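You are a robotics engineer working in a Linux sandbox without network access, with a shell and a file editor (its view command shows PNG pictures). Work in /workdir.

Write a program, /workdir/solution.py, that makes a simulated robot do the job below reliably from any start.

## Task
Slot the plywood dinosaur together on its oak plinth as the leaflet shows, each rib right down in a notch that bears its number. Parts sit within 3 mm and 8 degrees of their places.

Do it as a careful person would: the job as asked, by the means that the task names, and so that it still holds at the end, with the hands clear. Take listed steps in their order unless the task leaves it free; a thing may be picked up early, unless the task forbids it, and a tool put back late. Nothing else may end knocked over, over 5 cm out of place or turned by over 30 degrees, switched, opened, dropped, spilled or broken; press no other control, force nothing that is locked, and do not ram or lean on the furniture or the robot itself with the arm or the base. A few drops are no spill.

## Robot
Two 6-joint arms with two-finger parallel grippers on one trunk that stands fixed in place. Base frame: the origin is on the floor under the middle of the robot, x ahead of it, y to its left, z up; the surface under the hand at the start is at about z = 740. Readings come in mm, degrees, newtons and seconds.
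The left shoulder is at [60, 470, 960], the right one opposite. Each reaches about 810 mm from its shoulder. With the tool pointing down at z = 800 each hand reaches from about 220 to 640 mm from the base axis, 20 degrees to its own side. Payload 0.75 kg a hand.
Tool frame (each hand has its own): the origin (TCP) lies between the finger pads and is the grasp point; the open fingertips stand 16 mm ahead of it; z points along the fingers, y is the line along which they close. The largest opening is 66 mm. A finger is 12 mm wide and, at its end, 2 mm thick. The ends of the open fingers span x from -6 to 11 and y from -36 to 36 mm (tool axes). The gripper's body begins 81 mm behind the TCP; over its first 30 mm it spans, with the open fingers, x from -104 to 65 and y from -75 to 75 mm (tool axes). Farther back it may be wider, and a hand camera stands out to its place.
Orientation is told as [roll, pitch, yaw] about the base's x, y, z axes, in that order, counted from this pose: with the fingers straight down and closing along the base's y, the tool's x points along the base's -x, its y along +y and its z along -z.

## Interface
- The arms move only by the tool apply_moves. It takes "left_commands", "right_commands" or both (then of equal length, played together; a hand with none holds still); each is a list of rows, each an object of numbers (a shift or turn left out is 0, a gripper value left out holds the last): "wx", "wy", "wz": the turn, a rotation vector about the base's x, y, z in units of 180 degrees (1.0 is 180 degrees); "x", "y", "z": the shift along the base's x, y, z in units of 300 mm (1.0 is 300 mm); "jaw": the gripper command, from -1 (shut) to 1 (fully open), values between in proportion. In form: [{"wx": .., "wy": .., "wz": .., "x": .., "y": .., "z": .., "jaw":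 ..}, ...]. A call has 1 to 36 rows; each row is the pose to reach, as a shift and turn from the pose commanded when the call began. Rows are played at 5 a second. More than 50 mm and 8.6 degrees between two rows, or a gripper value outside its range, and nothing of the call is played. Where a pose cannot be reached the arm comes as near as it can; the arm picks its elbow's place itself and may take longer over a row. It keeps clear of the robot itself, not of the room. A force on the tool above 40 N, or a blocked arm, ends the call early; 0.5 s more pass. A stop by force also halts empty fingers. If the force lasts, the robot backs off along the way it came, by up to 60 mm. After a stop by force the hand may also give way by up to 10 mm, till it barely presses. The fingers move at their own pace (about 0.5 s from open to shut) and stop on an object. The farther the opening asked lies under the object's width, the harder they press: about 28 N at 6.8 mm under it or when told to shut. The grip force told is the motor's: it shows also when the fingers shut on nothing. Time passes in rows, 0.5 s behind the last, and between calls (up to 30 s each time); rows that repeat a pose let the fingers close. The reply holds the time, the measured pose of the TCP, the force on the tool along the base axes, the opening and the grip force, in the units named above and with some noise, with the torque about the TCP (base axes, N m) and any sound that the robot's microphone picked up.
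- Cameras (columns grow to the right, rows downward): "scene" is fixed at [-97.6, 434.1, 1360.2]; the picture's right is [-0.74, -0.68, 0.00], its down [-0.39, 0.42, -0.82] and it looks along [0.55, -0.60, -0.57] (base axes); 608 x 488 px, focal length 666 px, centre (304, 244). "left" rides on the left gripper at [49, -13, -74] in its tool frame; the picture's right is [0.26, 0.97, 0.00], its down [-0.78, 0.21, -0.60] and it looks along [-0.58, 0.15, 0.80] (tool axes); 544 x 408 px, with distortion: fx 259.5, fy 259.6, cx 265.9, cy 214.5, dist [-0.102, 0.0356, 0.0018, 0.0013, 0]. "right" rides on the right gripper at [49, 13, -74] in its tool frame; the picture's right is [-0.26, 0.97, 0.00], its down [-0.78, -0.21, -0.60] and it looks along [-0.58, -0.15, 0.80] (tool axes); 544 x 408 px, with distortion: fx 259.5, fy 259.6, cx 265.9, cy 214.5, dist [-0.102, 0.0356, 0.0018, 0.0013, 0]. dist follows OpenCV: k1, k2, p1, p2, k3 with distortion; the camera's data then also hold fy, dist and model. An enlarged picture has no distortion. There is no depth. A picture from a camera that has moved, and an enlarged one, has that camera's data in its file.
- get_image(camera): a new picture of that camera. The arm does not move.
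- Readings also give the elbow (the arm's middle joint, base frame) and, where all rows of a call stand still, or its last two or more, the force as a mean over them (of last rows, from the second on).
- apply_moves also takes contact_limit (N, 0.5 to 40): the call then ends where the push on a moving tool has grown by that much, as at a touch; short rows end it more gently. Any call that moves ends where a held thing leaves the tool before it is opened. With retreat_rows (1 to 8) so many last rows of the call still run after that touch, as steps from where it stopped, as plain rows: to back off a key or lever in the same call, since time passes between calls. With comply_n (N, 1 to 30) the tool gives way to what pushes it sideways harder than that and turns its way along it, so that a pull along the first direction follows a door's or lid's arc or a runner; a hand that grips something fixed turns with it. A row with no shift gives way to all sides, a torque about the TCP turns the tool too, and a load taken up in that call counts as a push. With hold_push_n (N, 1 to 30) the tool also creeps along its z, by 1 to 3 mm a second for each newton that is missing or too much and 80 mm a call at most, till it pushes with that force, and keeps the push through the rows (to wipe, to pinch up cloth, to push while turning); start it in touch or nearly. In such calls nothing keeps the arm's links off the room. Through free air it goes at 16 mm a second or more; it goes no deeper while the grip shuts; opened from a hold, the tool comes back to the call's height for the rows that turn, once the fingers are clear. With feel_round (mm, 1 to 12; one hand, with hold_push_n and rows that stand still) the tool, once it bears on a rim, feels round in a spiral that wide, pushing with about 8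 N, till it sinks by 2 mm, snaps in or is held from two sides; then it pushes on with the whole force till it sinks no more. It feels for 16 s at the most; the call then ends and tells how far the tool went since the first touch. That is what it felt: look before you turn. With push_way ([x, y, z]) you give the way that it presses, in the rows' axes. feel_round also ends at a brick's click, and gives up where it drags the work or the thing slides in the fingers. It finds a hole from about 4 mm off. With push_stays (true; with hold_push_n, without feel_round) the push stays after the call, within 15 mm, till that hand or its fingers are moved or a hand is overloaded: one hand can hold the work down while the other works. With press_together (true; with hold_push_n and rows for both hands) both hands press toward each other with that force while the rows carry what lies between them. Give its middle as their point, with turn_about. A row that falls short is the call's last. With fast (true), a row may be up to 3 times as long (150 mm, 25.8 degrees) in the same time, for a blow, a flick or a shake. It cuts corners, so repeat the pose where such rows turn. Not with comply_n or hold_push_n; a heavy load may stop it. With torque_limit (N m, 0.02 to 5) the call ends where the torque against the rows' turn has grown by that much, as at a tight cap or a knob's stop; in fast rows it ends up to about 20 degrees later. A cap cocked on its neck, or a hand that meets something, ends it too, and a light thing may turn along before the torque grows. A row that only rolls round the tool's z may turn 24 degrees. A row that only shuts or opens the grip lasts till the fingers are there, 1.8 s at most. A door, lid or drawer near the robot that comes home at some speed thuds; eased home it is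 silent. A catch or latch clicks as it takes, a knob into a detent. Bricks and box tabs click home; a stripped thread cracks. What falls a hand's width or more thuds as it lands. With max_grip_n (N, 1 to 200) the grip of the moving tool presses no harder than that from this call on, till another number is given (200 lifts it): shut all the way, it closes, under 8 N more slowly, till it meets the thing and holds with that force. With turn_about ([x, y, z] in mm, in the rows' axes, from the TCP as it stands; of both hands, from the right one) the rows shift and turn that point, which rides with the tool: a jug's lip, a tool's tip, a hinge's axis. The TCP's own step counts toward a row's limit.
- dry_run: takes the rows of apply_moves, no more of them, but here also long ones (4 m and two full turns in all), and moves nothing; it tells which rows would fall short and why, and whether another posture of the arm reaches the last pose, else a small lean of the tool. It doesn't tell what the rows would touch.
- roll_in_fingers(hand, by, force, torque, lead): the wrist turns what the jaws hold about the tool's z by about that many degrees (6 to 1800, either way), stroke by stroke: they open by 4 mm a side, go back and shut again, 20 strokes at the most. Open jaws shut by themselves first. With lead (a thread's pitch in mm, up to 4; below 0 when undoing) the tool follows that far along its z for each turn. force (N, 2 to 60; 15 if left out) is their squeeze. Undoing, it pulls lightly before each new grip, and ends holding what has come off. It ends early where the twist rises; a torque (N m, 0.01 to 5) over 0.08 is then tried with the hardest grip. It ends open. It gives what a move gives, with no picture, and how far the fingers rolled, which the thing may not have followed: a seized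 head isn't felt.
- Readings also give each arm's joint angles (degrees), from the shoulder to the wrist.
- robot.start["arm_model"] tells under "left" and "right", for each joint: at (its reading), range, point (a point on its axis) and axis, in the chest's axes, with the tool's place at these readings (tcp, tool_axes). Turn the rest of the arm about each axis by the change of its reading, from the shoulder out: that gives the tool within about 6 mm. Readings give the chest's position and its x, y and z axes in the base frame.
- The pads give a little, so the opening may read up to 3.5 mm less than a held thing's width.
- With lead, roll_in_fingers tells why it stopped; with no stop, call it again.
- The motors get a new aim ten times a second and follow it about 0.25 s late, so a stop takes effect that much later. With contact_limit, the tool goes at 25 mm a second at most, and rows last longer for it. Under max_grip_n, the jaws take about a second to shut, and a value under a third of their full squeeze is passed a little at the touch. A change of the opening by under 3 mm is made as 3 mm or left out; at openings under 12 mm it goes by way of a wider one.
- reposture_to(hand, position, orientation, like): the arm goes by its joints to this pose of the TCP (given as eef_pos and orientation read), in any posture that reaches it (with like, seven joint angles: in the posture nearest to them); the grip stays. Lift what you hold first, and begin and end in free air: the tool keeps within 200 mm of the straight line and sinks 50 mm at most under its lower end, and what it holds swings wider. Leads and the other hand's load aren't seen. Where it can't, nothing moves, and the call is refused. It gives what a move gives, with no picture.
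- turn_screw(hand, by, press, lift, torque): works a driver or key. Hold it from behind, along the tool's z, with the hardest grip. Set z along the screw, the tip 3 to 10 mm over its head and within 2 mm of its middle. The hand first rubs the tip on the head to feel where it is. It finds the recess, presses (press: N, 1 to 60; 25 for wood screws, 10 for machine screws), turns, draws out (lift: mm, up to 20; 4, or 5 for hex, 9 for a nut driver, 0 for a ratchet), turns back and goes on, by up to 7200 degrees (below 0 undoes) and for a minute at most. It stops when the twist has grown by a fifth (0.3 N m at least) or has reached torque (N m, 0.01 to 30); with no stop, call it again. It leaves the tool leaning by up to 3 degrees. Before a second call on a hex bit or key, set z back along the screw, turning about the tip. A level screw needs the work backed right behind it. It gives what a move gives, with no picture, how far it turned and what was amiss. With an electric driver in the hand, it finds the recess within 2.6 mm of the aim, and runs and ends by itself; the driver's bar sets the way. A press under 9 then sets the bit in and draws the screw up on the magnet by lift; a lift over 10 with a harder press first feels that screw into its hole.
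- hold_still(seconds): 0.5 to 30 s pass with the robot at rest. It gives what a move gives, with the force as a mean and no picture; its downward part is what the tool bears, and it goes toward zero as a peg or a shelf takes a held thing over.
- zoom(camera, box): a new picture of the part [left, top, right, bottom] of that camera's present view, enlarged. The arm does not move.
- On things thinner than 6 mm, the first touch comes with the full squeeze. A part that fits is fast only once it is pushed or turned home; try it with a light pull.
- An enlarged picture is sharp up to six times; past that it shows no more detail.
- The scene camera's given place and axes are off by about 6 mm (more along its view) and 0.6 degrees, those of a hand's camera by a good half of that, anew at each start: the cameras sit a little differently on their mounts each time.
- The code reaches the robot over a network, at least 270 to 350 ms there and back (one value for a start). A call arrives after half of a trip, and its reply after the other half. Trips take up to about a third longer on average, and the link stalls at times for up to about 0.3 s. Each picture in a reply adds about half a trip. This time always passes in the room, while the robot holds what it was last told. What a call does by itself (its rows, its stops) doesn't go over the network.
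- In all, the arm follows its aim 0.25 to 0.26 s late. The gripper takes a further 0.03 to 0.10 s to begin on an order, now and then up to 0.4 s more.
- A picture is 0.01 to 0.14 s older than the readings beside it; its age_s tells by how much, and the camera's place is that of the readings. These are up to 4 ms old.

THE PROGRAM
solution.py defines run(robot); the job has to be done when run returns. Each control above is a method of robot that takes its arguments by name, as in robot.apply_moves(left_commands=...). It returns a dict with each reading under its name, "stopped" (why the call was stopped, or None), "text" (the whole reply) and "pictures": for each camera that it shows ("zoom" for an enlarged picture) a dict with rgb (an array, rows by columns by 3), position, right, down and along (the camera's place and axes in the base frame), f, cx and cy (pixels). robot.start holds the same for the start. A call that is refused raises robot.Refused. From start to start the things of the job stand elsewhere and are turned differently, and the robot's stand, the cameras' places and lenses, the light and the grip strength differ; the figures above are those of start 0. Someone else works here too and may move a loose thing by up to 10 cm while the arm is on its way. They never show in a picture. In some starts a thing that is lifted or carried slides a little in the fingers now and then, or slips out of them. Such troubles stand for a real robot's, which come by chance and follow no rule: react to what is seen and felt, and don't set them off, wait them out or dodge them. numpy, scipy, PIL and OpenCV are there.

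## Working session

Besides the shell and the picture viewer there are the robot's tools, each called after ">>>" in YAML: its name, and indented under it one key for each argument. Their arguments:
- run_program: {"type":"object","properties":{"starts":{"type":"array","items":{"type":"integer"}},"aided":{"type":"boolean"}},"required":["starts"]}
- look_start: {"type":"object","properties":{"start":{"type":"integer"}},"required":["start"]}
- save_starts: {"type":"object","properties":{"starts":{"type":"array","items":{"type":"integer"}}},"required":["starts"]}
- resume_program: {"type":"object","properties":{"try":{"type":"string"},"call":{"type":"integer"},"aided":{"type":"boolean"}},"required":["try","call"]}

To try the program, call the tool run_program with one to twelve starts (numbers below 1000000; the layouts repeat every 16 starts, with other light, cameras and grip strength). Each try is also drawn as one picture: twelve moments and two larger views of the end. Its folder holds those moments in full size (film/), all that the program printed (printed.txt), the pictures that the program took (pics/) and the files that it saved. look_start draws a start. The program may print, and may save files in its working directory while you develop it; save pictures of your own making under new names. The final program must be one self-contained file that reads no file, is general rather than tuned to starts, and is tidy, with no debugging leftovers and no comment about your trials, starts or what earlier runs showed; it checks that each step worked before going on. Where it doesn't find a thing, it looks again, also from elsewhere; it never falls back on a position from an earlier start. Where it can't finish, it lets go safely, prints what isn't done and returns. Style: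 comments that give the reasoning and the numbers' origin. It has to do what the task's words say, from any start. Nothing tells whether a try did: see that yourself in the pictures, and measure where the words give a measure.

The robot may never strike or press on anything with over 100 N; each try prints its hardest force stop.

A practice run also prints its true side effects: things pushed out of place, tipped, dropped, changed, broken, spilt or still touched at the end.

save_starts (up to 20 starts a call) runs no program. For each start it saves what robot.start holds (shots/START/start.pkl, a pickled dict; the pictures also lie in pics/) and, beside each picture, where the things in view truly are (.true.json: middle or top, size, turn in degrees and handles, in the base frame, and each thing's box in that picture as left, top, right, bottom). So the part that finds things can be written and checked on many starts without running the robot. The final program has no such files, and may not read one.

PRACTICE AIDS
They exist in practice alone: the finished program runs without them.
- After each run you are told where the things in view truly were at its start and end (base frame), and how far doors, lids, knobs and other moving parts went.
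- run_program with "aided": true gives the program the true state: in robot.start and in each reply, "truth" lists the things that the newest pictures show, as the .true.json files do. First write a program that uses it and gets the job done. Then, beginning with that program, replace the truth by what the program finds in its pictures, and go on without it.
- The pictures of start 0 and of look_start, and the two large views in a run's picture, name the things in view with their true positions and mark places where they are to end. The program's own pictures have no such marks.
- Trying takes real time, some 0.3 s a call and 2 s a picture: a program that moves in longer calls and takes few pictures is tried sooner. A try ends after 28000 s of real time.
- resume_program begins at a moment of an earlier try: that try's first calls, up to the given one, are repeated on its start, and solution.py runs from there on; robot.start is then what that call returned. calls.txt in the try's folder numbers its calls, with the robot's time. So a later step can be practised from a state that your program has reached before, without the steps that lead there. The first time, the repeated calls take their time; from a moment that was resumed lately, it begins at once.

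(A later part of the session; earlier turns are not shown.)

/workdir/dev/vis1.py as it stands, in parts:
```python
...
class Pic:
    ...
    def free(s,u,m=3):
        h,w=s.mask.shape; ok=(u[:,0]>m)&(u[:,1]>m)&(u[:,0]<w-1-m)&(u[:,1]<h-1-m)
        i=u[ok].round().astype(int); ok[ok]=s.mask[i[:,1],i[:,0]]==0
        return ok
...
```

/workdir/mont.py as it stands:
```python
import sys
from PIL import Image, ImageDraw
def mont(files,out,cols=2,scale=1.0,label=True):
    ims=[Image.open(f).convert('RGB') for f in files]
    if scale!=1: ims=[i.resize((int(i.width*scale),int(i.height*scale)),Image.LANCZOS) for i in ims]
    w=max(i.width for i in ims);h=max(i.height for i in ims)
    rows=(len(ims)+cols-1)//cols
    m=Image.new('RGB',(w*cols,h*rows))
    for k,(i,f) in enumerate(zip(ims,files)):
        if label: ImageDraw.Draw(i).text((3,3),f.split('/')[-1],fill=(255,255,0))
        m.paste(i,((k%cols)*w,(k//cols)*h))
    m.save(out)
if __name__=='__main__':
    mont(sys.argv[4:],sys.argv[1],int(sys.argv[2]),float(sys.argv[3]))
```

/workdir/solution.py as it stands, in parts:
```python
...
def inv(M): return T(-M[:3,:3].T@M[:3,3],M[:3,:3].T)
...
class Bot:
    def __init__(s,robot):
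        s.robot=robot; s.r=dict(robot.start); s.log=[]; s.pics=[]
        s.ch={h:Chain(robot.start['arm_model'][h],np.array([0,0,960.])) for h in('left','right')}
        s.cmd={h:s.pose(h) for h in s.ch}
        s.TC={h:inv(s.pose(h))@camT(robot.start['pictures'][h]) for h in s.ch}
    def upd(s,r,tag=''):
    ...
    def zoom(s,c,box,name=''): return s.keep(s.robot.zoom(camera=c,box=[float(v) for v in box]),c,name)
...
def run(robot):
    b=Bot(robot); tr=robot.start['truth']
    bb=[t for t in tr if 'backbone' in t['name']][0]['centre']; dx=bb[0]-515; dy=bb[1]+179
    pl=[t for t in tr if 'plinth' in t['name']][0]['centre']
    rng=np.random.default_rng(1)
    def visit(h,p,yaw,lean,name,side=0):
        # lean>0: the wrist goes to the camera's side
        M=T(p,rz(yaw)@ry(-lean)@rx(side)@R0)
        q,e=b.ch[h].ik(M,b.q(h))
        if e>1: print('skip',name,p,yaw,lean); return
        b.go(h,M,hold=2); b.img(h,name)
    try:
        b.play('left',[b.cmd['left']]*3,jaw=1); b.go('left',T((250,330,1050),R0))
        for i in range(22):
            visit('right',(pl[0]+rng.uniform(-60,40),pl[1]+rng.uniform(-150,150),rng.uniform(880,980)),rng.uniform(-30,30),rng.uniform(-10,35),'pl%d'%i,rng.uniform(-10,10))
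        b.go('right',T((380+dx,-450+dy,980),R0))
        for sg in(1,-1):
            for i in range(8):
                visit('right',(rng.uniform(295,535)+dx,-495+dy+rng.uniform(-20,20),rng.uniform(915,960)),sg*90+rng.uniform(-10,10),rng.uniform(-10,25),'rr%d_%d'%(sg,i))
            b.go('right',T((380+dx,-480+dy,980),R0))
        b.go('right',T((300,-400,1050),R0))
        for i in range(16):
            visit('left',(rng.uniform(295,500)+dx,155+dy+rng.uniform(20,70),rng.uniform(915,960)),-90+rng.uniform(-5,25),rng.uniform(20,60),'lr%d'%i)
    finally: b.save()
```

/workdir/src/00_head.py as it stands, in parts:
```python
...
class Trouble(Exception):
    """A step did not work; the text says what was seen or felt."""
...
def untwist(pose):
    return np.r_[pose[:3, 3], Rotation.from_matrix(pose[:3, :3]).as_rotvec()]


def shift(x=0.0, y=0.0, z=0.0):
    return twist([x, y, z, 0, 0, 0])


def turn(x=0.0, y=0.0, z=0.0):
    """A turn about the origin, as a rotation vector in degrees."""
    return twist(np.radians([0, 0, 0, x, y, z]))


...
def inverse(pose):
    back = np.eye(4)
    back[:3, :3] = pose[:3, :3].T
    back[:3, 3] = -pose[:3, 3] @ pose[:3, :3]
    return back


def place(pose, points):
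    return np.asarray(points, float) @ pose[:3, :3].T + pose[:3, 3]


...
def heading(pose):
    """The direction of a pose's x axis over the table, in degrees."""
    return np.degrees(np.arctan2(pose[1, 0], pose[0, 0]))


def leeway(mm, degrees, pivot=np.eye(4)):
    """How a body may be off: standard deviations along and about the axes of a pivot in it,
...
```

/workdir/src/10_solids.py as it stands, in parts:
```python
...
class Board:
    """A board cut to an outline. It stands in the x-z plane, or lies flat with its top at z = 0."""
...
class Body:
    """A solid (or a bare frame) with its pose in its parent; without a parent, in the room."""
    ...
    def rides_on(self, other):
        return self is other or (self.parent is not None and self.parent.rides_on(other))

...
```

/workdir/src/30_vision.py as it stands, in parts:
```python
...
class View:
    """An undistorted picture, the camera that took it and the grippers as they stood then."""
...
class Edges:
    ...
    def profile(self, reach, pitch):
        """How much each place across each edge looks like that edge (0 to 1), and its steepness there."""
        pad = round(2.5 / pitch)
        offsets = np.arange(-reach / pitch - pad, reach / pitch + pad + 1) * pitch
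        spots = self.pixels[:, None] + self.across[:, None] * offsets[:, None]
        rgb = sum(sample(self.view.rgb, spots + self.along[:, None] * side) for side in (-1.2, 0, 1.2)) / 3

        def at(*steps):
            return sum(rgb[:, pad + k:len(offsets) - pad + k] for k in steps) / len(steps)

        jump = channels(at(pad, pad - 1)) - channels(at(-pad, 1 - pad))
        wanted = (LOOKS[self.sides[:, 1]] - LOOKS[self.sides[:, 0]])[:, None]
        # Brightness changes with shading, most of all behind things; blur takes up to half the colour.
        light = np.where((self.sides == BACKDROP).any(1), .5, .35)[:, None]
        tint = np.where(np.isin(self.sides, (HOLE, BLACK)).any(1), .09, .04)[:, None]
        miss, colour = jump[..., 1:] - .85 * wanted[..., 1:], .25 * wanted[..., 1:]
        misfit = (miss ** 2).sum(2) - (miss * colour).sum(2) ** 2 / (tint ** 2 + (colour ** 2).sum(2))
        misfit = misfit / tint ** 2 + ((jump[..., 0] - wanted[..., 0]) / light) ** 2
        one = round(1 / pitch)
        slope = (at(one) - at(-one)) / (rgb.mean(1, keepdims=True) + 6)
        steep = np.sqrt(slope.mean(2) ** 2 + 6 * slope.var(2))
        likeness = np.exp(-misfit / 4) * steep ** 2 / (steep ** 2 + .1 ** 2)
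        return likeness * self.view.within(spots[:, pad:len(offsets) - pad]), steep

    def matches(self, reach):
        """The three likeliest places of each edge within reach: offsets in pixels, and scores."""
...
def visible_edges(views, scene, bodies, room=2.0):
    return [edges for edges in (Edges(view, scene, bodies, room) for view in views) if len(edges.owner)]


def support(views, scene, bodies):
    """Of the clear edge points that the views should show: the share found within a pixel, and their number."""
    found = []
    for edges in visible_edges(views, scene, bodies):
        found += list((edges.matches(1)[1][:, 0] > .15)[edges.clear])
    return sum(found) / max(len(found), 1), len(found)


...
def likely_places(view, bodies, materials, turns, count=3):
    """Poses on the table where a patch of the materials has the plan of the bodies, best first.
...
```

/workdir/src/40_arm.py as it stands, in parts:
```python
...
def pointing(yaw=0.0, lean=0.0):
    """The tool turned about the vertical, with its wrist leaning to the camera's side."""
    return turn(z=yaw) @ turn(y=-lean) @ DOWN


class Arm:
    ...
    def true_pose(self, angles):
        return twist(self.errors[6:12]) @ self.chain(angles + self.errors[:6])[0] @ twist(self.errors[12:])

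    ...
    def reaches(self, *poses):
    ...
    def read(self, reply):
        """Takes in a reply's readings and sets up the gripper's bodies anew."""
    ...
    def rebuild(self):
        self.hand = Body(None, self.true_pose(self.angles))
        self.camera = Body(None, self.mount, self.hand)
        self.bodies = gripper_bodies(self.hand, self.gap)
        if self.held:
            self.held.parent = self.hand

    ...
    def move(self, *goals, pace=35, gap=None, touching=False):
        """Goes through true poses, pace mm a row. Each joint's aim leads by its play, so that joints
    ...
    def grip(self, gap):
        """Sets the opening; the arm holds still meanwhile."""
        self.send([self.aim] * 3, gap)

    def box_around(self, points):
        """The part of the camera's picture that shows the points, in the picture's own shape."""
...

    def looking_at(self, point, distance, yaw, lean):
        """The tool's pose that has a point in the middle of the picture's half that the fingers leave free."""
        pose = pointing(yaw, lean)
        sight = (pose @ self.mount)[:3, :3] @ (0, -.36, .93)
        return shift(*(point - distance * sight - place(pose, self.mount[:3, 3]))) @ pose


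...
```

```bash
cd /workdir; cat > src/50_bench.py <<'E'
# ---------------------------------------------------------------- finding the things and calibrating the arms

TABLE = 740.0        # about; the survey measures it
CRUISE = 960.0       # fingertips at this height clear the racks and the finished model
SEEN = .55           # share of its edges that a thing must show to count as found


class Bench:
    """The two arms and what stands on the table. The arms' readings are off by up to some degrees,
    but in a way that fixed errors of joints, base and tool explain to 0.3 mm. The survey finds those
    errors from views of the things that are screwed down, and with them where everything is."""

    def __init__(self, robot):
        self.robot = robot
        self.left, self.right = Arm(robot, "left"), Arm(robot, "right")
        self.things, self.fixtures, self.shots, self.sightings = [], [], [], []

    def view(self, arm, *bodies):
        """A picture from a hand's camera, enlarged round the bodies if any are given."""
        box = [0, 0, *arm.lens["rgb"].shape[1::-1]]
        if bodies:
            box = arm.box_around(np.vstack([place(body.pose, body.solid.corners) for body in bodies]))
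        reply = self.robot.zoom(camera=arm.side, box=[float(edge) for edge in box])
        return View(reply["pictures"]["zoom"], arm.camera, self.left.bodies + self.right.bodies)

    def on(self, root):
        return [body for body in self.things if body.rides_on(root)]

    def travel(self, arm, goal, height=CRUISE):
        """Up, across and down."""
        over = [shift(z=max(height - pose[2, 3], 0)) @ pose for pose in (arm.pose, goal)]
        arm.move(*over, goal)

    def look_at(self, arm, point, distance, yaw, lean):
        """Takes the camera to face a point; leans more or comes nearer where the arm is too short."""
        for more, share in ((0, 1), (10, 1), (20, 1), (20, 1.2), (30, 1.3)):
            pose = arm.looking_at(np.array(point), distance * share, yaw, lean + more)
            if pose[2, 3] > 915 and arm.reaches(pose, shift(z=max(CRUISE - pose[2, 3], 0)) @ pose):
                self.travel(arm, pose)
                return True
        return False

    def find_mount(self, arm):
        """Fits the camera's place on the gripper to the outline of the open fingertips."""
        view, tips = self.view(arm), arm.bodies[:2]
        fit([view], [], tips, {arm.camera: leeway(3, .3)}, search=True)
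        if support([view], [], tips)[0] < SEEN:
            arm.rebuild()
            return False
        arm.mount = arm.camera.local
        return True

    def find(self, arm, bodies, materials, turns, looks, slack):
        """Looks from one place after another till it finds the bodies, which ride on the first of them."""
        root = bodies[0]
        scene = [body for body in self.things if body not in bodies] + bodies
        for look in looks:
            if not self.look_at(arm, *look):
                continue
            view, tried = self.view(arm), []
            for pose in likely_places(view, bodies, materials, turns):
                root.local = pose
                fit([view], scene, bodies, {root: slack}, search=True)
                share, count = support([view], scene, bodies)
                tried.append((share * count / (count + 40), root.local))
            merit, root.local = max(tried, key=lambda entry: entry[0], default=(0, root.local))
            if merit > .4:
                self.things = scene
                return view
        raise Trouble(f"the {root.name} is not to be found")

    def sight(self, arm, view, angles, root, slack=None):
        """Notes where a fixture lies as seen from the camera. With a slack, it is searched for."""
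        before, bodies = root.local, self.on(root)
        spread = leeway(10, 3, inverse(root.pose) @ view.camera.parent.pose) if slack is None else slack
        gained = fit([view], self.things, bodies, {root: spread}, search=slack is not None)
        share, count = support([view], self.things, bodies)
        if share * count / (count + 40) > .4:
            seen = inverse(view.camera.pose) @ root.pose
            # The readings' own scatter, 0.2 mm and 0.05 degrees at the camera, comes on top of the fit's.
            scatter = leeway(.2, .05, inverse(seen))
            doubt = spread @ np.linalg.inv(gained + 1e-3 * np.eye(6)) @ spread.T + scatter @ scatter.T
            self.sightings.append((arm, angles, root, inverse(seen), np.linalg.inv(np.linalg.cholesky(doubt))))
        root.local = before

    def adjust(self):
        """Solves for the arms' errors, the table's height and the fixtures' places from all sightings."""
        arms = (self.left, self.right)
        # Told: the hand is off by some mm and 2 to 6 degrees. The wrist's joints account for most of it.
        likely = np.r_[np.radians([1, 1, 1, 4, 3, 3]), [4] * 3, np.radians([.5] * 3), [4] * 3, np.radians([1] * 3)]

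        def misfit(values):
            for arm, errors in zip(arms, values[:36].reshape(2, 18)):
                arm.errors = errors * likely
            for (root, height), (x, y, angle) in zip(self.fixtures, values[37:].reshape(-1, 3)):
                root.local = shift(x, y, TABLE + values[36] + height) @ turn(z=angle)
            return np.concatenate([values[:36], values[36:37] / 3] + [
                weight @ untwist(back @ inverse(arm.true_pose(angles) @ arm.mount) @ root.pose)
                for arm, angles, root, back, weight in self.sightings])

        start = [arm.errors / likely for arm in arms] + [[0]]
        start += [[*root.pose[:2, 3], heading(root.pose)] for root, _ in self.fixtures]
        values = least_squares(misfit, np.concatenate(start), loss="soft_l1", f_scale=3, ftol=1e-4).x
        misfit(values)
        self.table = TABLE + values[36]
        for arm in arms:
            arm.rebuild()
        for arm, view, angles in self.shots:
            view.camera.parent.local = arm.true_pose(angles)

    def shoot(self, arm, root, view=None):
        """Adds a view of a fixture from where the arm stands to the calibration."""
        view = view or self.view(arm)
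        self.shots.append((arm, view, arm.angles))
        self.sight(arm, view, arm.angles, root, leeway(7, 2.5, inverse(root.pose) @ arm.pose))

    def survey_fixture(self, arm, bodies, materials, turns, looks, height):
        view = self.find(arm, bodies, materials, turns, looks, leeway(12, 4))
        self.fixtures.append((bodies[0], height))
        self.shoot(arm, bodies[0], view)
        self.adjust()
        return bodies[0]

    def circle(self, arm, root, stations):
        """Views of a fixture with the wrist turned and bent in different ways."""
        for distance, yaw, lean in stations:
            if self.look_at(arm, root.pose[:3, 3], distance, yaw, lean):
                self.shoot(arm, root)
        self.adjust()

    def survey(self):
        left, right = self.left, self.right
        self.racks = {}
        for arm, way in ((left, 1), (right, -1)):
            arm.grip(66)
            spots = [(450, 100), (380, 250), (520, -20)] if arm is left else [(450, -540), (380, -380), (520, -650)]
            looks = [((x, y, TABLE), 400, yaw, 5) for yaw in (-90, -50) for x, y in spots]
            if not any(self.look_at(arm, *look) and self.find_mount(arm) for look in looks):
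                raise Trouble(f"the {arm.side} camera does not show its fingertips")
            rack = Body(RACK, shift(z=TABLE + 18), name=f"{arm.side} rack")
            self.racks[arm] = self.survey_fixture(arm, [rack], (STAINED, FACE, CUT), range(-90, 90, 5), looks, 18)
        self.circle(left, self.racks[left], [(280, -30, 5), (280, -110, 15), (300, -85, 40), (280, -70, 0)])
        self.travel(left, shift(300, 330, 1000) @ pointing(-70, 30))
        self.circle(right, self.racks[right], [(280, -60, 20), (280, 10, -15), (280, 60, 20), (280, 90, -10)])

        stand = Body(STAND, shift(z=TABLE + 6), name="backbone's stand")
        self.backbone = Body(BACKBONE, np.eye(4), stand, "backbone")
        uprights = [Body(UPRIGHT, shift(x) @ turn(z=90), stand) for x in (-LEG_PITCH, LEG_PITCH)]
        middle = (self.racks[left].pose[:3, 3] + self.racks[right].pose[:3, 3]) / 2
        looks = [(middle + (x, y, 0), 400, 0, 5) for x in (80, -50) for y in (0, -120, 120)]
        self.stand = self.survey_fixture(right, [stand, self.backbone, *uprights], (STAINED, FACE, CUT),
                                         range(0, 360, 5), looks, 6)
        self.circle(right, stand, [(280, -25, 10), (300, 25, 35), (280, 70, 15)])
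        self.circle(right, self.racks[left], [(330, 90, 35)])
        self.travel(right, shift(300, -400, 1000) @ pointing())
        self.circle(left, stand, [(380, -65, 35)])

        self.parts = self.name_parts()
        # With the parts known and the views in place, every view tells more, and of every fixture.
        self.sightings = []
        for (arm, view, angles), (root, _) in itertools.product(self.shots, self.fixtures):
            if support([view], self.things, self.on(root))[1] > 150:
                self.sight(arm, view, angles, root)
        self.adjust()

    def name_parts(self):
        """Tells the parts in the racks by their outlines; the kit has two of each."""
        kinds = [*SHAPES] * 2
        parts = [Body(None, shift(x, 0, -SUNK) @ turn(z=90), rack) for rack in self.racks.values() for x in RACK_SLOTS]
        views = {rack: [view for who, view, _ in self.shots if who is arm][:5] for arm, rack in self.racks.items()}
        # The first round knows nothing of what hides what; the second takes that from the first.
        for _ in range(2):
            shares = np.zeros((len(parts), len(SHAPES)))
            for row, part in zip(shares, parts):
                others = [part.parent] + [other for other in parts
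                                          if other.solid and other.parent is part.parent and other is not part]
                for column, shape in enumerate(SHAPES.values()):
                    trial = Body(shape, part.local, part.parent)
                    row[column] = support(views[part.parent], others + [trial], [trial])[0]
            for part, column in zip(parts, linear_sum_assignment(-np.tile(shares, 2))[1]):
                part.name, part.solid = kinds[column], SHAPES[kinds[column]]
        self.things += parts
        return parts


E
cat > dev/spy.py <<'E'

# ================= DEV ONLY =================
import pickle as _pk, time as _tm, os as _os, sys as _sys, traceback as _tb
np.set_printoptions(precision=2,suppress=True,linewidth=200)
class Spy:
    def __init__(s,robot,n=0):
        s.r=robot; s.start=robot.start; s.Refused=robot.Refused; s.n=n; s.t=robot.start.get('t',0); s.last=robot.start
    def __getattr__(s,k):
        if k.startswith('__'): raise AttributeError(k)
        f=getattr(s.r,k)
        def g(**kw):
            r=f(**kw); s.n+=1; s.t=r.get('t',s.t)
            if 't' in r and 'left_force' in r: s.last=r
            if r.get('stopped'): print('   !! stopped:',r['stopped'])
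            if 'sound' in r['text'] or 'heard' in r['text']: print('   !! ',[l for l in r['text'].split('\n') if 'sound' in l or 'heard' in l])
            return r
        return g
    def __getstate__(s): return dict(n=s.n)
    def __setstate__(s,d): s.__dict__.update(d)
SPY=None; DRAW=True; _k=[0]
def overlay(view,scene,bodies,k=2):
    im=cv2.resize(np.uint8(view.rgb),None,fx=k,fy=k,interpolation=cv2.INTER_CUBIC)
    for e in visible_edges([view],scene,bodies,.06):
        ok=e.matches(1)[1][:,0]>.15
        for u,c,o in zip((e.pixels+.5)*k-.5,e.clear,ok):
            cv2.circle(im,(int(u[0]*16),int(u[1]*16)),9*k,((0,255,0) if o else (255,0,0)) if c else (0,160,255),-1,cv2.LINE_AA,4)
    return im
def snap(name,view,scene,bodies,k=1):
    cv2.imwrite('o%03d_%s.jpg'%(SPY.n if SPY else 0,name.replace(' ','')),overlay(view,scene,bodies,k)[...,::-1],[cv2.IMWRITE_JPEG_QUALITY,92])
_fit=fit
def fit(views,scene,bodies,free,search=False):
    t=_tm.time(); b0={b:b.local for b in free}; g=_fit(views,scene,bodies,free,search); _k[0]+=1
    s='  fit%d@%d%s'%(_k[0],SPY.n if SPY else 0,' S' if search else '')
    for b in free:
        d=untwist(inverse(b0[b])@b.local); s+=' | %s d=%s %s'%(b.name,d[:3].round(1),np.degrees(d[3:]).round(1))
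    s+=' sup '+' '.join('%.2f/%d'%support([v],scene,bodies) for v in views)
    print(s,'%.1fs'%(_tm.time()-t))
    if DRAW:
        for i,v in enumerate(views): snap('f%d_%d_%s'%(_k[0],i,list(free)[0].name),v,scene,bodies)
    return g
class _P(_pk.Pickler):
    pass
def save(obj,name):
    import copy
    _pk.dump(obj,open(name,'wb'))
def show_pose(M): return '%s %s'%(M[:3,3].round(1),np.degrees(untwist(M)[3:]).round(1))
E
cat > dev/t1.py <<'E'
def run(robot):
    global SPY
    SPY=robot=Spy(robot); t=_tm.time()
    b=Bench(robot)
    try: b.survey()
    except Exception: _tb.print_exc(file=_sys.stdout)
    print('survey',robot.n,'calls',robot.t,'s; real',_tm.time()-t)
    for arm in(b.left,b.right):
        e=arm.errors; print(arm.side,np.degrees(e[:6]),e[6:9],np.degrees(e[9:12]),e[12:15],np.degrees(e[15:]),'mount',show_pose(arm.mount))
    for r,_ in b.fixtures: print(r.name,show_pose(r.pose))
    for arm,angles,root,back,w in b.sightings:
        e=untwist(back@inverse(arm.true_pose(angles)@arm.mount)@root.pose); print(arm.side[0],root.name[:5],e[:3].round(1),np.degrees(e[3:]),np.linalg.norm(w@e).round(1))
    print([p.name for p in b.parts])
E
cat > build.sh <<'E'
#!/bin/bash
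# ./build.sh [dev tail files]
cd /workdir; cat src/*.py "$@" > solution.py; python3 -m py_compile solution.py
E
chmod +x build.sh; ./build.sh dev/spy.py dev/t1.py; python3 -c "import solution"
```

```text
(no output)
```

>>> run_program:
  starts: [9]
  aided: true

```text
start 9: the program ran to its end; ended at 83 s after 34 calls; force stops 0; side effects: none; picture: runs/008_start9/film.png
truly, at the start (base frame, mm): oak plinth middle [464.0, -330.0, 751.0], turned 76.0 degrees; leg frame middle [635.0, 55.0, 796.0], turned 0.0 degrees; leg frame middle [635.0, -595.0, 796.0], turned 0.0 degrees; dinosaur backbone middle [615.0, -279.0, 785.0], turned -90.0 degrees; size one rib middle [425.0, 55.0, 778.0], turned 0.0 degrees; size two rib middle [395.0, -595.0, 783.0], turned 0.0 degrees; size three rib middle [515.0, 55.0, 787.0], turned 0.0 degrees; size four rib middle [485.0, -595.0, 792.0], turned 0.0 degrees; size five rib middle [485.0, 55.0, 796.0], turned 0.0 degrees; size six rib middle [605.0, -595.0, 801.0], turned 0.0 degrees; size seven rib middle [575.0, 55.0, 805.0], turned 0.0 degrees; size seven rib middle [545.0, -595.0, 805.0], turned 0.0 degrees; size six rib middle [605.0, 55.0, 801.0], turned 0.0 degrees; size five rib middle [575.0, -595.0, 796.0], turned 0.0 degrees; size four rib middle [545.0, 55.0, 792.0], turned 0.0 degrees; size three rib middle [515.0, -595.0, 787.0], turned 0.0 degrees
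truly, at the end (base frame, mm): oak plinth middle [464.0, -330.0, 751.0], turned 76.0 degrees; leg frame middle [635.0, 55.0, 796.0], turned 0.0 degrees; leg frame middle [635.0, -595.0, 796.0], turned 0.0 degrees; dinosaur backbone middle [615.0, -279.0, 785.0], turned -90.0 degrees; size one rib middle [425.0, 55.0, 778.0], turned 0.0 degrees; size two rib middle [395.0, -595.0, 783.0], turned 0.0 degrees; size three rib middle [515.0, 55.0, 787.0], turned 0.0 degrees; size four rib middle [485.0, -595.0, 792.0], turned 0.0 degrees; size five rib middle [485.0, 55.0, 796.0], turned 0.0 degrees; size six rib middle [605.0, -595.0, 801.0], turned 0.0 degrees; size seven rib middle [575.0, 55.0, 805.0], turned 0.0 degrees; size seven rib middle [545.0, -595.0, 805.0], turned 0.0 degrees; size six rib middle [605.0, 55.0, 801.0], turned 0.0 degrees; size five rib middle [575.0, -595.0, 796.0], turned 0.0 degrees; size four rib middle [545.0, 55.0, 792.0], turned 0.0 degrees; size three rib middle [515.0, -595.0, 787.0], turned 0.0 degrees
0.2s
  fit41@34 | backbone's stand d=[ 0.3  0.7 -0.8] [ 0.2 -0.   0.1] sup 0.96/670 0.2s
  fit42@34 | right rack d=[ 2.1 -0.6  0.3] [ 0. -0. -0.] sup 0.96/187 0.1s
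  fit43@34 | backbone's stand d=[-0.2  0.4 -0.3] [0.2 0.2 0. ] sup 0.83/449 0.1s
  fit44@34 | left rack d=[-2.3  0.7 -0.4] [ 0.  -0.1 -0.3] sup 0.72/315 0.2s
  fit45@34 | backbone's stand d=[ 0.  -0.  -0.4] [ 0.2 -0.1 -0.1] sup 0.84/489 0.2s
  fit46@34 | left rack d=[-1.  -0.4  0.5] [ 0.  -0.3 -0.2] sup 0.73/1273 0.3s
  fit47@34 | right rack d=[2.4 0.1 0.7] [0.3 0.4 0.2] sup 0.81/484 0.2s
  fit48@34 | backbone's stand d=[-0.3  0.   0.1] [-0.1  0.1  0.2] sup 0.70/544 0.2s
survey 34 calls 81.9 s; real 77.1097047328949
left [ 0.99  0.52 -0.25 -4.25 -1.82  0.37] [-1.85 -0.74 -1.24] [ 0.23 -0.3  -0.01] [-0.79 -0.65  0.13] [ 0.03  0.36 -0.04] mount [ 52.5 -13.7 -76.1] [-31.1 -23.9  72.3]
right [-1.    0.17 -0.15  4.38 -1.76  0.86] [1.85 0.74 1.9 ] [ 0.44 -0.14  0.01] [-0.19 -0.49 -0.13] [0.12 0.11 0.1 ] mount [ 47.5  13.9 -76.1] [-25.8 -33.3 100.6]
left rack [517.4  55.2 757.6] [0.  0.  0.4]
right rack [ 521.9 -595.   757.6] [0.  0.  0.4]
backbone's stand [ 619.7 -269.3  745.6] [  0.    0.  -89.6]
l left  [ 0.1 -0.3 -0.2] [0.08 0.04 0.01] 0.7
l right [ 0.  -0.8 -0.3] [-0.23  0.07 -0.45] 0.8
l backb [-0.7 -0.   0.1] [-0.1  -0.2  -0.08] 0.8
r right [ 0.5 -0.1  0.3] [0.15 0.1  0.05] 1.5
l left  [-0.   0.  -0.1] [0.08 0.09 0.06] 0.8
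l left  [-0.2 -0.1  0.3] [-0.11 -0.1   0.  ] 1.2
l right [-0.5  1.9 -0. ] [-0.14 -0.13 -0.41] 1.1
l backb [ 0.5  0.4 -0.4] [ 0.13 -0.22 -0.16] 0.9
r right [ 0.2 -0.1 -0.2] [ 0.   -0.02 -0.02] 1.0
r right [ 0.1 -0.1 -0.1] [ 0.01  0.02 -0.02] 0.5
r right [-0.1  0.2 -0.2] [-0.15  0.01  0.02] 1.1
r backb [-0.8  0.8 -0.8] [0.06 0.18 0.13] 1.1
r right [-0.1  0.2  0.1] [0.12 0.01 0.09] 1.1
r backb [ 0.3 -0.7  1.2] [0.05 0.2  0.1 ] 1.5
r left  [ 0.   0.3 -0.5] [-0.21  0.12  0.16] 0.9
r right [-0.8  0.6  0.4] [ 0.04  0.15 -0.29] 2.0
r backb [-0.2 -0.7  1. ] [-0.14 -0.   -0.04] 1.7
r right [-0.2 -0.3 -0. ] [-0.05 -0.01  0.05] 0.4
r backb [ 0.5 -0.5  0.5] [-0.12 -0.21 -0.01] 2.0
r left  [-0.2 -1.3  0.4] [ 0.01 -0.08 -0.05] 0.5
r backb [-0.1 -0.   0.6] [-0.04  0.13  0.09] 1.5
r left  [ 0.3  0.2 -0.3] [-0.   -0.01 -0.13] 1.5
l right [-0.2 -1.1  0.4] [-0.46 -0.05 -0.25] 1.2
l backb [ 0.7  0.5 -0.5] [-0.28 -0.24 -0.22] 1.3
['spike', 'rib 1', 'rib 2', 'rib 5', 'rib 3', 'rib 4', 'rib 7', 'rib 6', 'leg frame', 'rib 2', 'spike', 'rib 1', 'rib 4', 'rib 3', 'rib 7', 'rib 5', 'rib 6', 'leg frame']
```

```bash
cd /workdir; head -32 runs/008_start9/printed.txt; python3 mont.py /tmp/a.png 4 0.8 $(ls runs/008_start9/o*.jpg | sort -t f -k2 -n | head -20)
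```

```text
  fit1@3 S |  d=[ 0.7 -1.5 -4.2] [ 0.1  0.  -0.1] sup 0.82/154 0.0s
  fit2@5 S | left rack d=[ 5.4 -1.5  3.2] [-2.8  4.  -4.4] sup 0.65/917 0.1s
  fit3@5 S | left rack d=[-24.2  -2.7   6.3] [-3.4 -0.2 -2.9] sup 0.54/894 0.1s
  fit4@5 S | left rack d=[5.9 0.8 6.8] [-3.   2.6 -3.9] sup 0.52/890 0.1s
  fit5@5 S | left rack d=[0.  0.  0.1] [-0.   0.1 -0. ] sup 0.65/918 0.1s
  fit6@8 S |  d=[ 1.6  2.6 -1.5] [-0.  0. -0.] sup 0.60/154 0.0s
  fit7@10 S | right rack d=[ 3.2  0.2 13.3] [-5.1  1.4 -2.6] sup 0.68/778 0.1s
  fit8@10 S | right rack d=[ 1.5  6.8 14.5] [-5.1  1.1 -7.3] sup 0.47/868 0.1s
  fit9@10 S | right rack d=[ 1.1  8.1 -7. ] [-2.9 14.   6.9] sup 0.41/714 0.1s
  fit10@10 S | right rack d=[0.  0.  0.1] [-0.1  0.  -0. ] sup 0.68/778 0.1s
  fit11@12 S | left rack d=[1.3 1.1 0.8] [ 0.2  0.2 -0.1] sup 0.67/712 0.1s
  fit12@14 S | left rack d=[ 1.4 -0.3  0.1] [ 0.1  0.1 -0.1] sup 0.71/877 0.1s
  fit13@17 S | right rack d=[-1.6 -2.4  0.3] [-0.1  0.7 -0.3] sup 0.75/901 0.1s
  fit14@19 S | right rack d=[-2.3 -0.1  2.6] [ 0.2  0.8 -0.1] sup 0.72/723 0.1s
  fit15@21 S | right rack d=[-1.5 -0.7  2.3] [0.  0.3 0.1] sup 0.73/856 0.1s
  fit16@23 S | right rack d=[-3.4 -3.   1.4] [-0.2  1.  -0.4] sup 0.69/808 0.1s
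  fit17@25 S | backbone's stand d=[ 0.1  8.2 -2.3] [-0.4  0.   1.6] sup 0.86/671 0.2s
  fit18@25 S | backbone's stand d=[-0.1 -8.1 -2.5] [ 0.3 -0.   1.5] sup 0.96/667 0.2s
  fit19@25 S | backbone's stand d=[-10.7   3.3  13.3] [-0.1 -1.8  3.3] sup 0.22/208 0.1s
  fit20@25 S | backbone's stand d=[-0. -0. -0.] [-0.  0.  0.] sup 0.96/667 0.2s
  fit21@27 S | backbone's stand d=[-0.7 -0.   0. ] [ 0.1  0.3 -0. ] sup 0.83/449 0.1s
  fit22@29 S | backbone's stand d=[-0.5 -0.8 -0.1] [ 0.2  0.  -0.1] sup 0.84/489 0.2s
  fit23@31 S | left rack d=[-21.8  -7.3   1.4] [-0.   1.   1.6] sup 0.66/955 0.1s
  fit24@34 S | backbone's stand d=[-1.4  3.  -1. ] [-0.1  0.1  0.8] sup 0.71/532 0.2s
  fit25@34 | left rack d=[0.  0.2 0. ] [0.  0.1 0. ] sup 0.84/1058 0.3s
  fit26@34 | right rack d=[ 8.7  0.8 -0.8] [0.3 0.1 0.8] sup 0.91/515 0.3s
  fit27@34 | backbone's stand d=[-0.6  4.6 -1. ] [-0.1  0.3  0.5] sup 0.76/347 0.2s
  fit28@34 | right rack d=[-0.   0.1 -0.5] [-0.1 -0.2 -0. ] sup 0.95/805 0.2s
  fit29@34 | left rack d=[-0.1  0.1  0.1] [-0.3 -0.2 -0.1] sup 0.87/823 0.3s
  fit30@34 | left rack d=[ 0.  -0.2 -0.4] [ 0.1  0.3 -0. ] sup 0.88/1073 0.3s
  fit31@34 | right rack d=[ 8.3 -2.1  0.1] [0.1 0.3 0.7] sup 0.94/507 0.2s
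  fit32@34 | backbone's stand d=[-1.5  3.6  0.1] [-0.3  0.2  0.5] sup 0.72/374 0.2s
```

View /tmp/a.png

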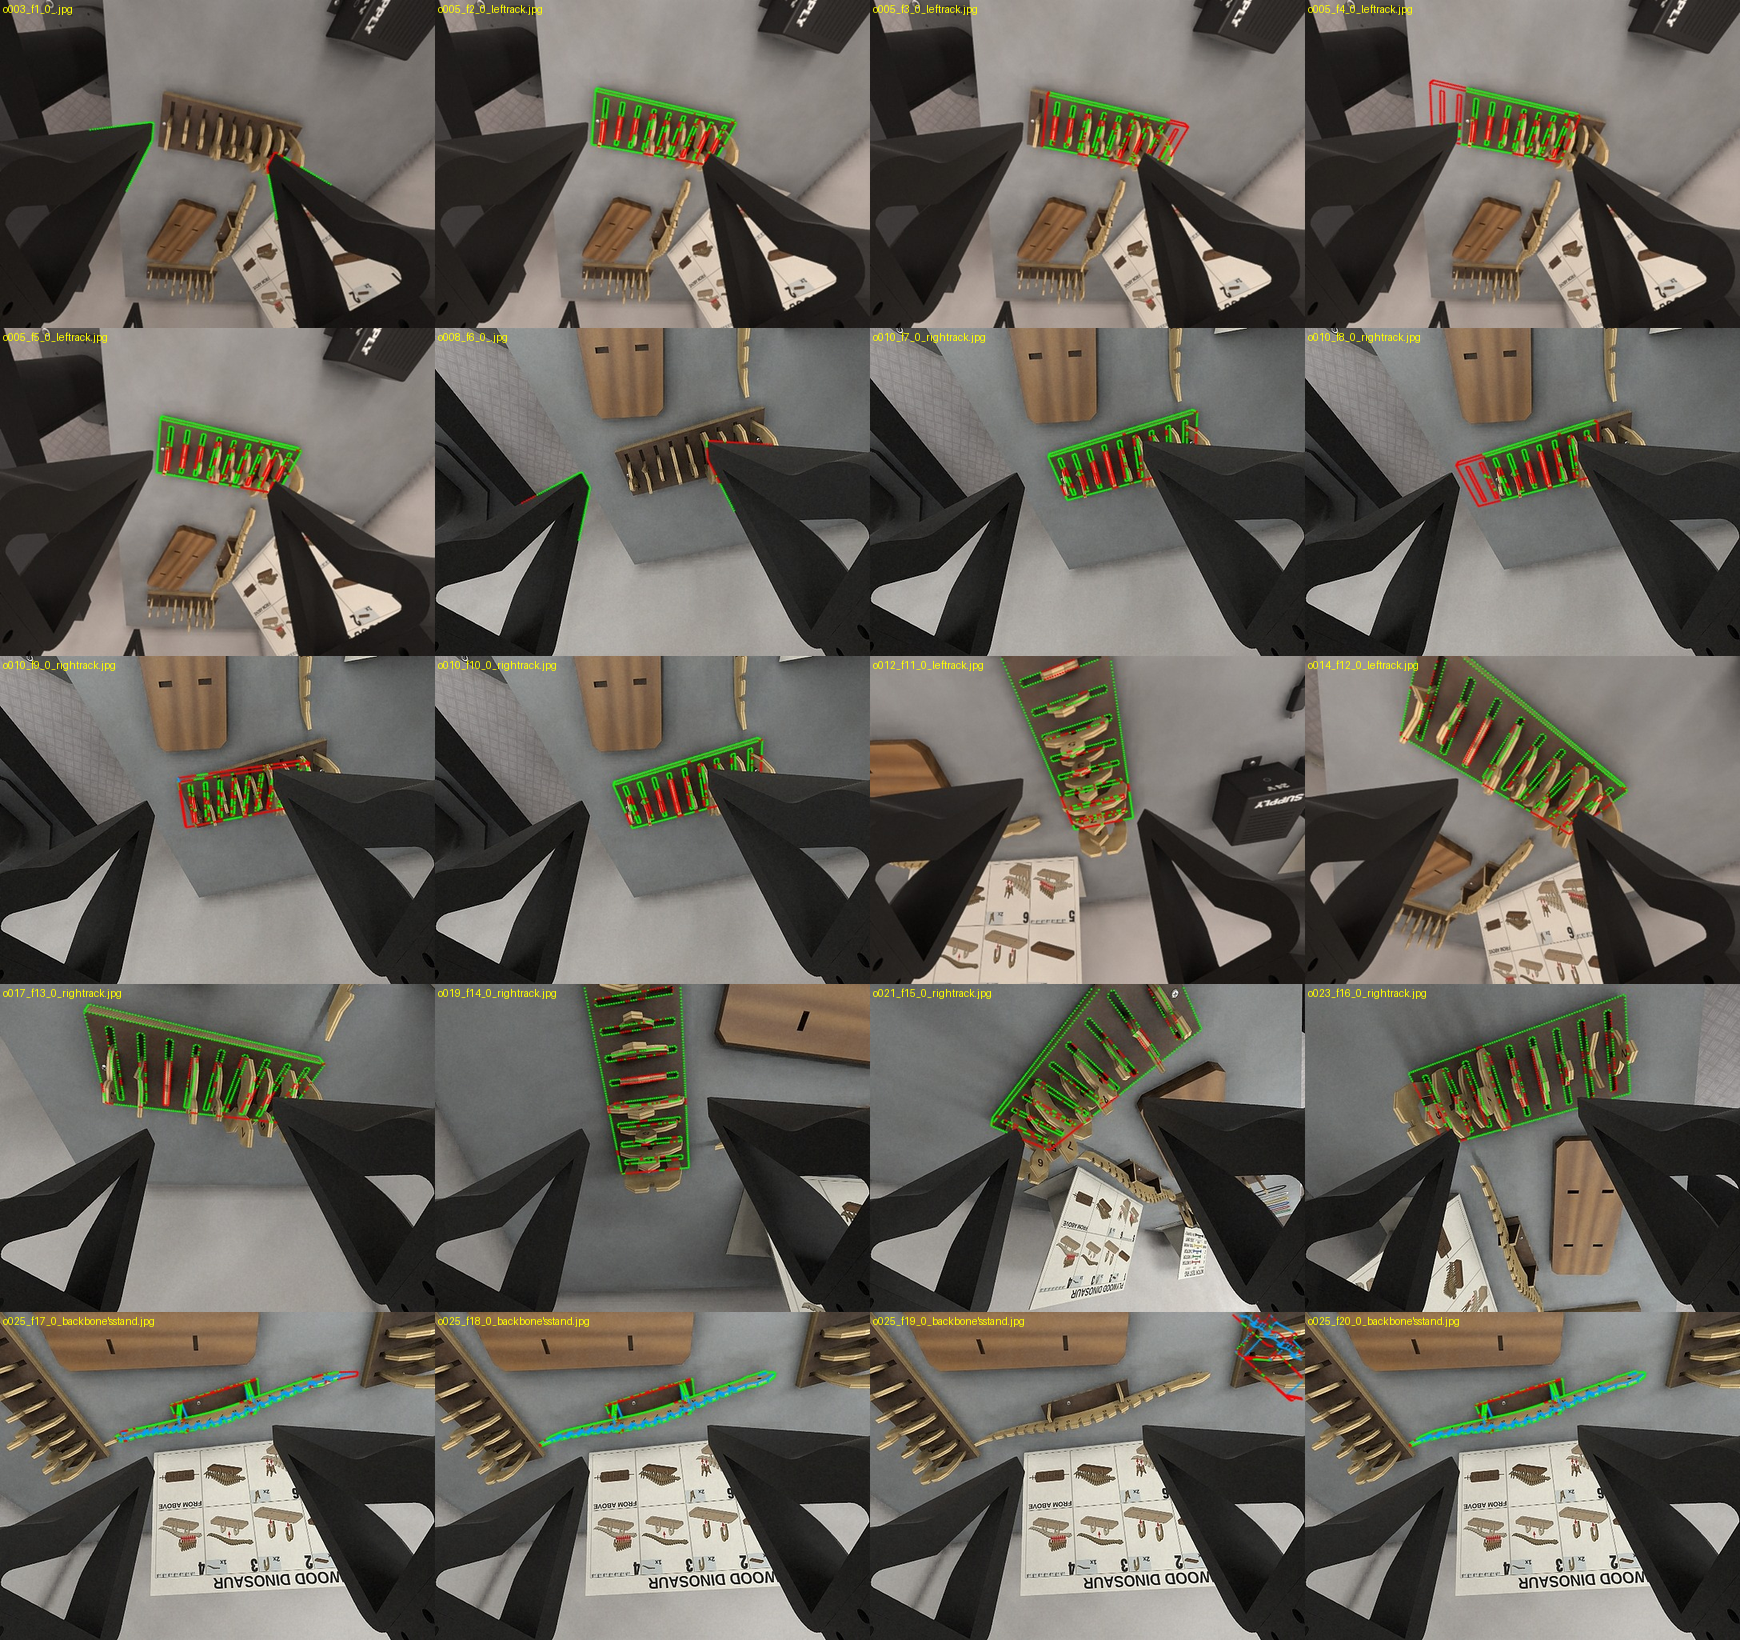

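```bash
cd /workdir; python3 - <<'E'
import re
p='src/30_vision.py'; s=open(p).read()
s=s.replace("""        tint = np.where(np.isin(self.sides, (HOLE, BLACK)).any(1), .09, .04)[:, None]
""","""        tint = np.select([(self.sides == BLACK).any(1), (self.sides == HOLE).any(1)], [.15, .09], .04)[:, None]
""")
s=s.replace("""        one = round(1 / pitch)
""","""        # A clear edge must also show a good part of its contrast, the right way round.
        keen = wanted / np.dstack([light, tint, tint]) ** 2
        contrast = (jump * keen).sum(2) / ((wanted * keen).sum(2) + 1e-9)
        contrast = np.where(self.clear[:, None], np.clip(2.5 * contrast - .25, 0, 1), 1)
        one = round(1 / pitch)
""")
s=s.replace("likeness = np.exp(-misfit / 4) * steep","likeness = np.exp(-misfit / 4) * contrast * steep")
open(p,'w').write(s)
p='src/40_arm.py'; s=open(p).read()
s=s.replace('''    def looking_at(self, point, distance, yaw, lean):
        """The tool's pose that has a point in the middle of the picture's half that the fingers leave free."""
        pose = pointing(yaw, lean)
        sight = (pose @ self.mount)[:3, :3] @ (0, -.36, .93)
        return shift(*(point - distance * sight - place(pose, self.mount[:3, 3]))) @ pose
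''','''    def looking_at(self, point, height, yaw, lean):
        """The tool's pose, at a height, that has a point amid the picture's half that the fingers leave free."""
        pose = shift(z=height) @ pointing(yaw, lean)
        camera = pose @ self.mount
        sight = camera[:3, :3] @ (0, -.36, .93)
        seen = camera[:3, 3] + sight * (point[2] - camera[2, 3]) / sight[2]
        return shift(*(point - seen)) @ pose
''')
open(p,'w').write(s)
p='src/50_bench.py'; s=open(p).read()
s=s.replace('''    def look_at(self, arm, point, distance, yaw, lean):
        """Takes the camera to face a point; leans more or comes nearer where the arm is too short."""
        for more, share in ((0, 1), (10, 1), (20, 1), (20, 1.2), (30, 1.3)):
            pose = arm.looking_at(np.array(point), distance * share, yaw, lean + more)
            if pose[2, 3] > 915 and arm.reaches(pose, shift(z=max(CRUISE - pose[2, 3], 0)) @ pose):
                self.travel(arm, pose)
                return True
        return False
''','''    def look_at(self, arm, point, height, yaw, lean):
        """Takes the camera to face a point. Where the arm is too short, the hand leans more
        and turns so that the wrist comes nearer to the shoulder."""
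        way = np.subtract(point[:2], arm.pivots[0, :2])
        bearing = np.degrees(np.arctan2(way[1], way[0]))
        for share in np.linspace(0, 1, 9):
            pose = arm.looking_at(np.array(point), height, yaw + share * (bearing - yaw), lean + share * (45 - lean))
            if arm.reaches(pose, shift(z=max(CRUISE - height, 0)) @ pose):
                self.travel(arm, pose)
                return True
        return False
''')
s=s.replace("for distance, yaw, lean in stations:\n            if self.look_at(arm, root.pose[:3, 3], distance, yaw, lean):","for yaw, lean in stations:\n            if self.look_at(arm, root.pose[:3, 3], CRUISE - 10, yaw, lean):")
s=s.replace("((x, y, TABLE), 400, yaw, 5)","((x, y, TABLE), 1060, yaw, 0)").replace("(middle + (x, y, 0), 400, 0, 5)","(middle + (x, y, 0), 1060, 0, 5)")
s=s.replace("[(280, -30, 5), (280, -110, 15), (300, -85, 40), (280, -70, 0)]","[(-20, 5), (-110, 15), (-90, 45), (-70, 0)]")
s=s.replace("[(280, -60, 20), (280, 10, -15), (280, 60, 20), (280, 90, -10)]","[(-90, 30), (10, -15), (60, 20), (90, -10)]")
s=s.replace("[(280, -25, 10), (300, 25, 35), (280, 70, 15)]","[(-25, 10), (25, 35), (70, 15)]").replace("[(330, 90, 35)]","[(90, 35)]").replace("[(380, -65, 35)]","[(-65, 40)]")
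open(p,'w').write(s)
p='dev/spy.py'; s=open(p).read()
i=s.index('class _P('); j=s.index('def show_pose')
s=s[:i]+'''def _named():
    d={k:v for k,v in globals().items() if isinstance(v,(Board,Lump)) or (isinstance(v,type) and v.__module__==Board.__module__)}
    d.update({'S'+k:v for k,v in SHAPES.items()}); d.update({'F%d'%i:v for i,v in enumerate(FINGER)}); d.update({'G%d'%i:v for i,v in enumerate(GRIPPER)}); d['SPY']=SPY
    return d
def save(obj,name):
    ids={id(v):k for k,v in _named().items() if v is not None}
    class P(_pk.Pickler):
        def persistent_id(s,o): return ids.get(id(o))
        def reducer_override(s,o):
            if isinstance(o,View):
                st=dict(vars(o)); st['rgb']=np.uint8(st['rgb']); return (object.__new__,(View,),st)
            if type(o).__module__==Board.__module__ and not isinstance(o,(type,BaseException)): return (object.__new__,(type(o),),vars(o))
            return NotImplemented
    with open(name,'wb') as f: P(f).dump((SPY.n if SPY else 0,obj))
def load(name):
    d=_named()
    class U(_pk.Unpickler):
        def persistent_load(s,k): return d.get(k)
    n,obj=U(open(name,'rb')).load()
    if SPY: SPY.n=n
    import gc
    for o in gc.get_objects():
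        if isinstance(o,View): o.rgb=np.float32(o.rgb)
    return obj
'''+s[j:]
open(p,'w').write(s)
E
cat > dev/t2.py <<'E'
def run(robot):
    global SPY
    SPY=robot=Spy(robot); t=_tm.time()
    b=Bench(robot); b.survey()
    print('survey',robot.n,'calls',robot.t,'s; real',_tm.time()-t)
    for arm in(b.left,b.right):
        e=arm.errors; print(arm.side,np.degrees(e[:6]),e[6:9],np.degrees(e[9:12]),e[12:15],np.degrees(e[15:]),'mount',show_pose(arm.mount))
    for r,_ in b.fixtures: print(r.name,show_pose(r.pose))
    print([p.name for p in b.parts])
    b.travel(b.left,shift(330,250,1000)@pointing(-85,45))
    save(b,'bench.pkl'); print('saved at',robot.n)
E
./build.sh dev/spy.py dev/t2.py
```

```text
(no output)
```

>>> run_program:
  starts: [0]
  aided: true

```text
start 0: the program ran to its end; ended at 122 s after 41 calls; force stops 0; side effects: none; picture: runs/009_start0/film.png
truly, at the start (base frame, mm): oak plinth middle [410.0, -139.0, 751.0], turned 90.0 degrees; leg frame middle [535.0, 155.0, 796.0], turned 0.0 degrees; leg frame middle [535.0, -495.0, 796.0], turned 0.0 degrees; dinosaur backbone middle [515.0, -179.0, 785.0], turned -90.0 degrees; size one rib middle [325.0, 155.0, 778.0], turned 0.0 degrees; size two rib middle [295.0, -495.0, 783.0], turned 0.0 degrees; size three rib middle [415.0, 155.0, 787.0], turned 0.0 degrees; size four rib middle [385.0, -495.0, 792.0], turned 0.0 degrees; size five rib middle [385.0, 155.0, 796.0], turned 0.0 degrees; size six rib middle [505.0, -495.0, 801.0], turned 0.0 degrees; size seven rib middle [475.0, 155.0, 805.0], turned 0.0 degrees; size seven rib middle [445.0, -495.0, 805.0], turned 0.0 degrees; size six rib middle [505.0, 155.0, 801.0], turned 0.0 degrees; size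 five rib middle [475.0, -495.0, 796.0], turned 0.0 degrees; size four rib middle [445.0, 155.0, 792.0], turned 0.0 degrees; size three rib middle [415.0, -495.0, 787.0], turned 0.0 degrees
truly, at the end (base frame, mm): oak plinth middle [410.0, -139.0, 751.0], turned 90.0 degrees; leg frame middle [535.0, 155.0, 796.0], turned 0.0 degrees; leg frame middle [535.0, -495.0, 796.0], turned 0.0 degrees; dinosaur backbone middle [515.0, -179.0, 785.0], turned -90.0 degrees; size one rib middle [325.0, 155.0, 778.0], turned 0.0 degrees; size two rib middle [295.0, -495.0, 783.0], turned 0.0 degrees; size three rib middle [415.0, 155.0, 787.0], turned 0.0 degrees; size four rib middle [385.0, -495.0, 792.0], turned 0.0 degrees; size five rib middle [385.0, 155.0, 796.0], turned 0.0 degrees; size six rib middle [505.0, -495.0, 801.0], turned 0.0 degrees; size seven rib middle [475.0, 155.0, 805.0], turned 0.0 degrees; size seven rib middle [445.0, -495.0, 805.0], turned 0.0 degrees; size six rib middle [505.0, 155.0, 801.0], turned 0.0 degrees; size five rib middle [475.0, -495.0, 796.0], turned 0.0 degrees; size four rib middle [445.0, 155.0, 792.0], turned 0.0 degrees; size three rib middle [415.0, -495.0, 787.0], turned 0.0 degrees
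  0. ] sup 0.83/948 0.3s
  fit40@40 | right rack d=[ 0.2 -3.1  1. ] [-0.  -0.1  0.2] sup 0.89/453 0.2s
  fit41@40 | backbone's stand d=[ 1.1  0.6 -0.4] [-0.2  0.2  0.1] sup 0.74/406 0.2s
  fit42@40 | right rack d=[-0.1 -0.1 -0.2] [ 0.1 -0.   0.1] sup 0.86/1173 0.3s
  fit43@40 | right rack d=[ 0.3 -0.2 -0.5] [0.2 0.  0.1] sup 0.85/1024 0.3s
  fit44@40 | left rack d=[0.  1.9 3.5] [ 0.3 -0.  -0. ] sup 0.67/289 0.2s
  fit45@40 | right rack d=[ 0.1  0.3 -0.5] [ 0.3  0.  -0.1] sup 0.84/948 0.3s
  fit46@40 | backbone's stand d=[ 0.  -0.9  2.6] [ 0.   0.1 -0.2] sup 0.77/396 0.2s
  fit47@40 | right rack d=[-0.1 -0.3  0.1] [ 0.1  0.  -0. ] sup 0.84/1020 0.3s
  fit48@40 | backbone's stand d=[-0.6 -0.5  0.6] [-0.1 -0.2  0. ] sup 0.78/440 0.2s
  fit49@40 | left rack d=[-0.8 -0.5  1.2] [ 0.2 -0.1 -0. ] sup 0.81/486 0.1s
  fit50@40 | right rack d=[ 0.2 -1.4 -0.2] [-0.1 -0.1  0.2] sup 0.87/930 0.3s
  fit51@40 | backbone's stand d=[ 0.1  0.4 -0.7] [-0.   0.1  0.1] sup 0.94/659 0.2s
  fit52@40 | right rack d=[-0.3 -1.4 -0.1] [ 0.   0.2 -0.2] sup 0.91/248 0.1s
  fit53@40 | backbone's stand d=[-0.1  0.2 -0.6] [0.  0.2 0.1] sup 0.86/450 0.2s
  fit54@40 | left rack d=[ 0.1  1.  -0.3] [-0.1 -0.2 -0.2] sup 0.75/507 0.2s
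  fit55@40 | right rack d=[ 0.9 -1.8 -0.7] [-0.1 -0.2  0.1] sup 0.94/148 0.1s
  fit56@40 | backbone's stand d=[-0.   0.5 -0.3] [ 0.  -0.1 -0.1] sup 0.81/662 0.2s
  fit57@40 | left rack d=[-0.5  1.1  0.4] [ 0.1 -0.1  0. ] sup 0.78/410 0.2s
  fit58@40 | backbone's stand d=[-0.1  0.1 -0.4] [ 0.1 -0.2 -0.1] sup 0.87/474 0.2s
  fit59@40 | left rack d=[ 0.1 -0.5  0.5] [-0.2  0.   0. ] sup 0.77/1159 0.3s
  fit60@40 | right rack d=[-0.8  0.   1.4] [-0.1  0.1  0.1] sup 0.85/460 0.2s
  fit61@40 | backbone's stand d=[ 0.1  0.2 -0.2] [-0.1  0.1  0.1] sup 0.66/559 0.2s
survey 40 calls 93.0 s; real 85.78350329399109
left [-0.57  0.38 -0.34 -0.32  0.75 -0.45] [ 1.52  0.66 -0.73] [ 0.05 -0.29 -0.04] [-0.22 -0.04  0.2 ] [-0.07 -0.04  0.05] mount [ 50.4 -12.1 -74.8] [-31.3 -23.9  72.3]
right [ 1.05 -0.19 -0.46 -1.1   0.21  0.54] [-1.52 -0.66  0.03] [-0.03  0.4   0.04] [-0.11 -0.35  0.36] [-0.15 -0.09  0.06] mount [ 47.   11.  -74.5] [-25.8 -33.4 100.9]
left rack [414.4 159.  758.4] [0.  0.  0.6]
right rack [ 422.  -491.7  758.4] [0.  0.  0.7]
backbone's stand [ 518.1 -165.4  746.4] [  0.    0.  -89.3]
['spike', 'rib 1', 'rib 2', 'rib 5', 'rib 3', 'rib 4', 'rib 7', 'rib 6', 'leg frame', 'rib 2', 'spike', 'rib 1', 'rib 4', 'rib 3', 'rib 7', 'rib 5', 'rib 6', 'leg frame']
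saved at 41
```

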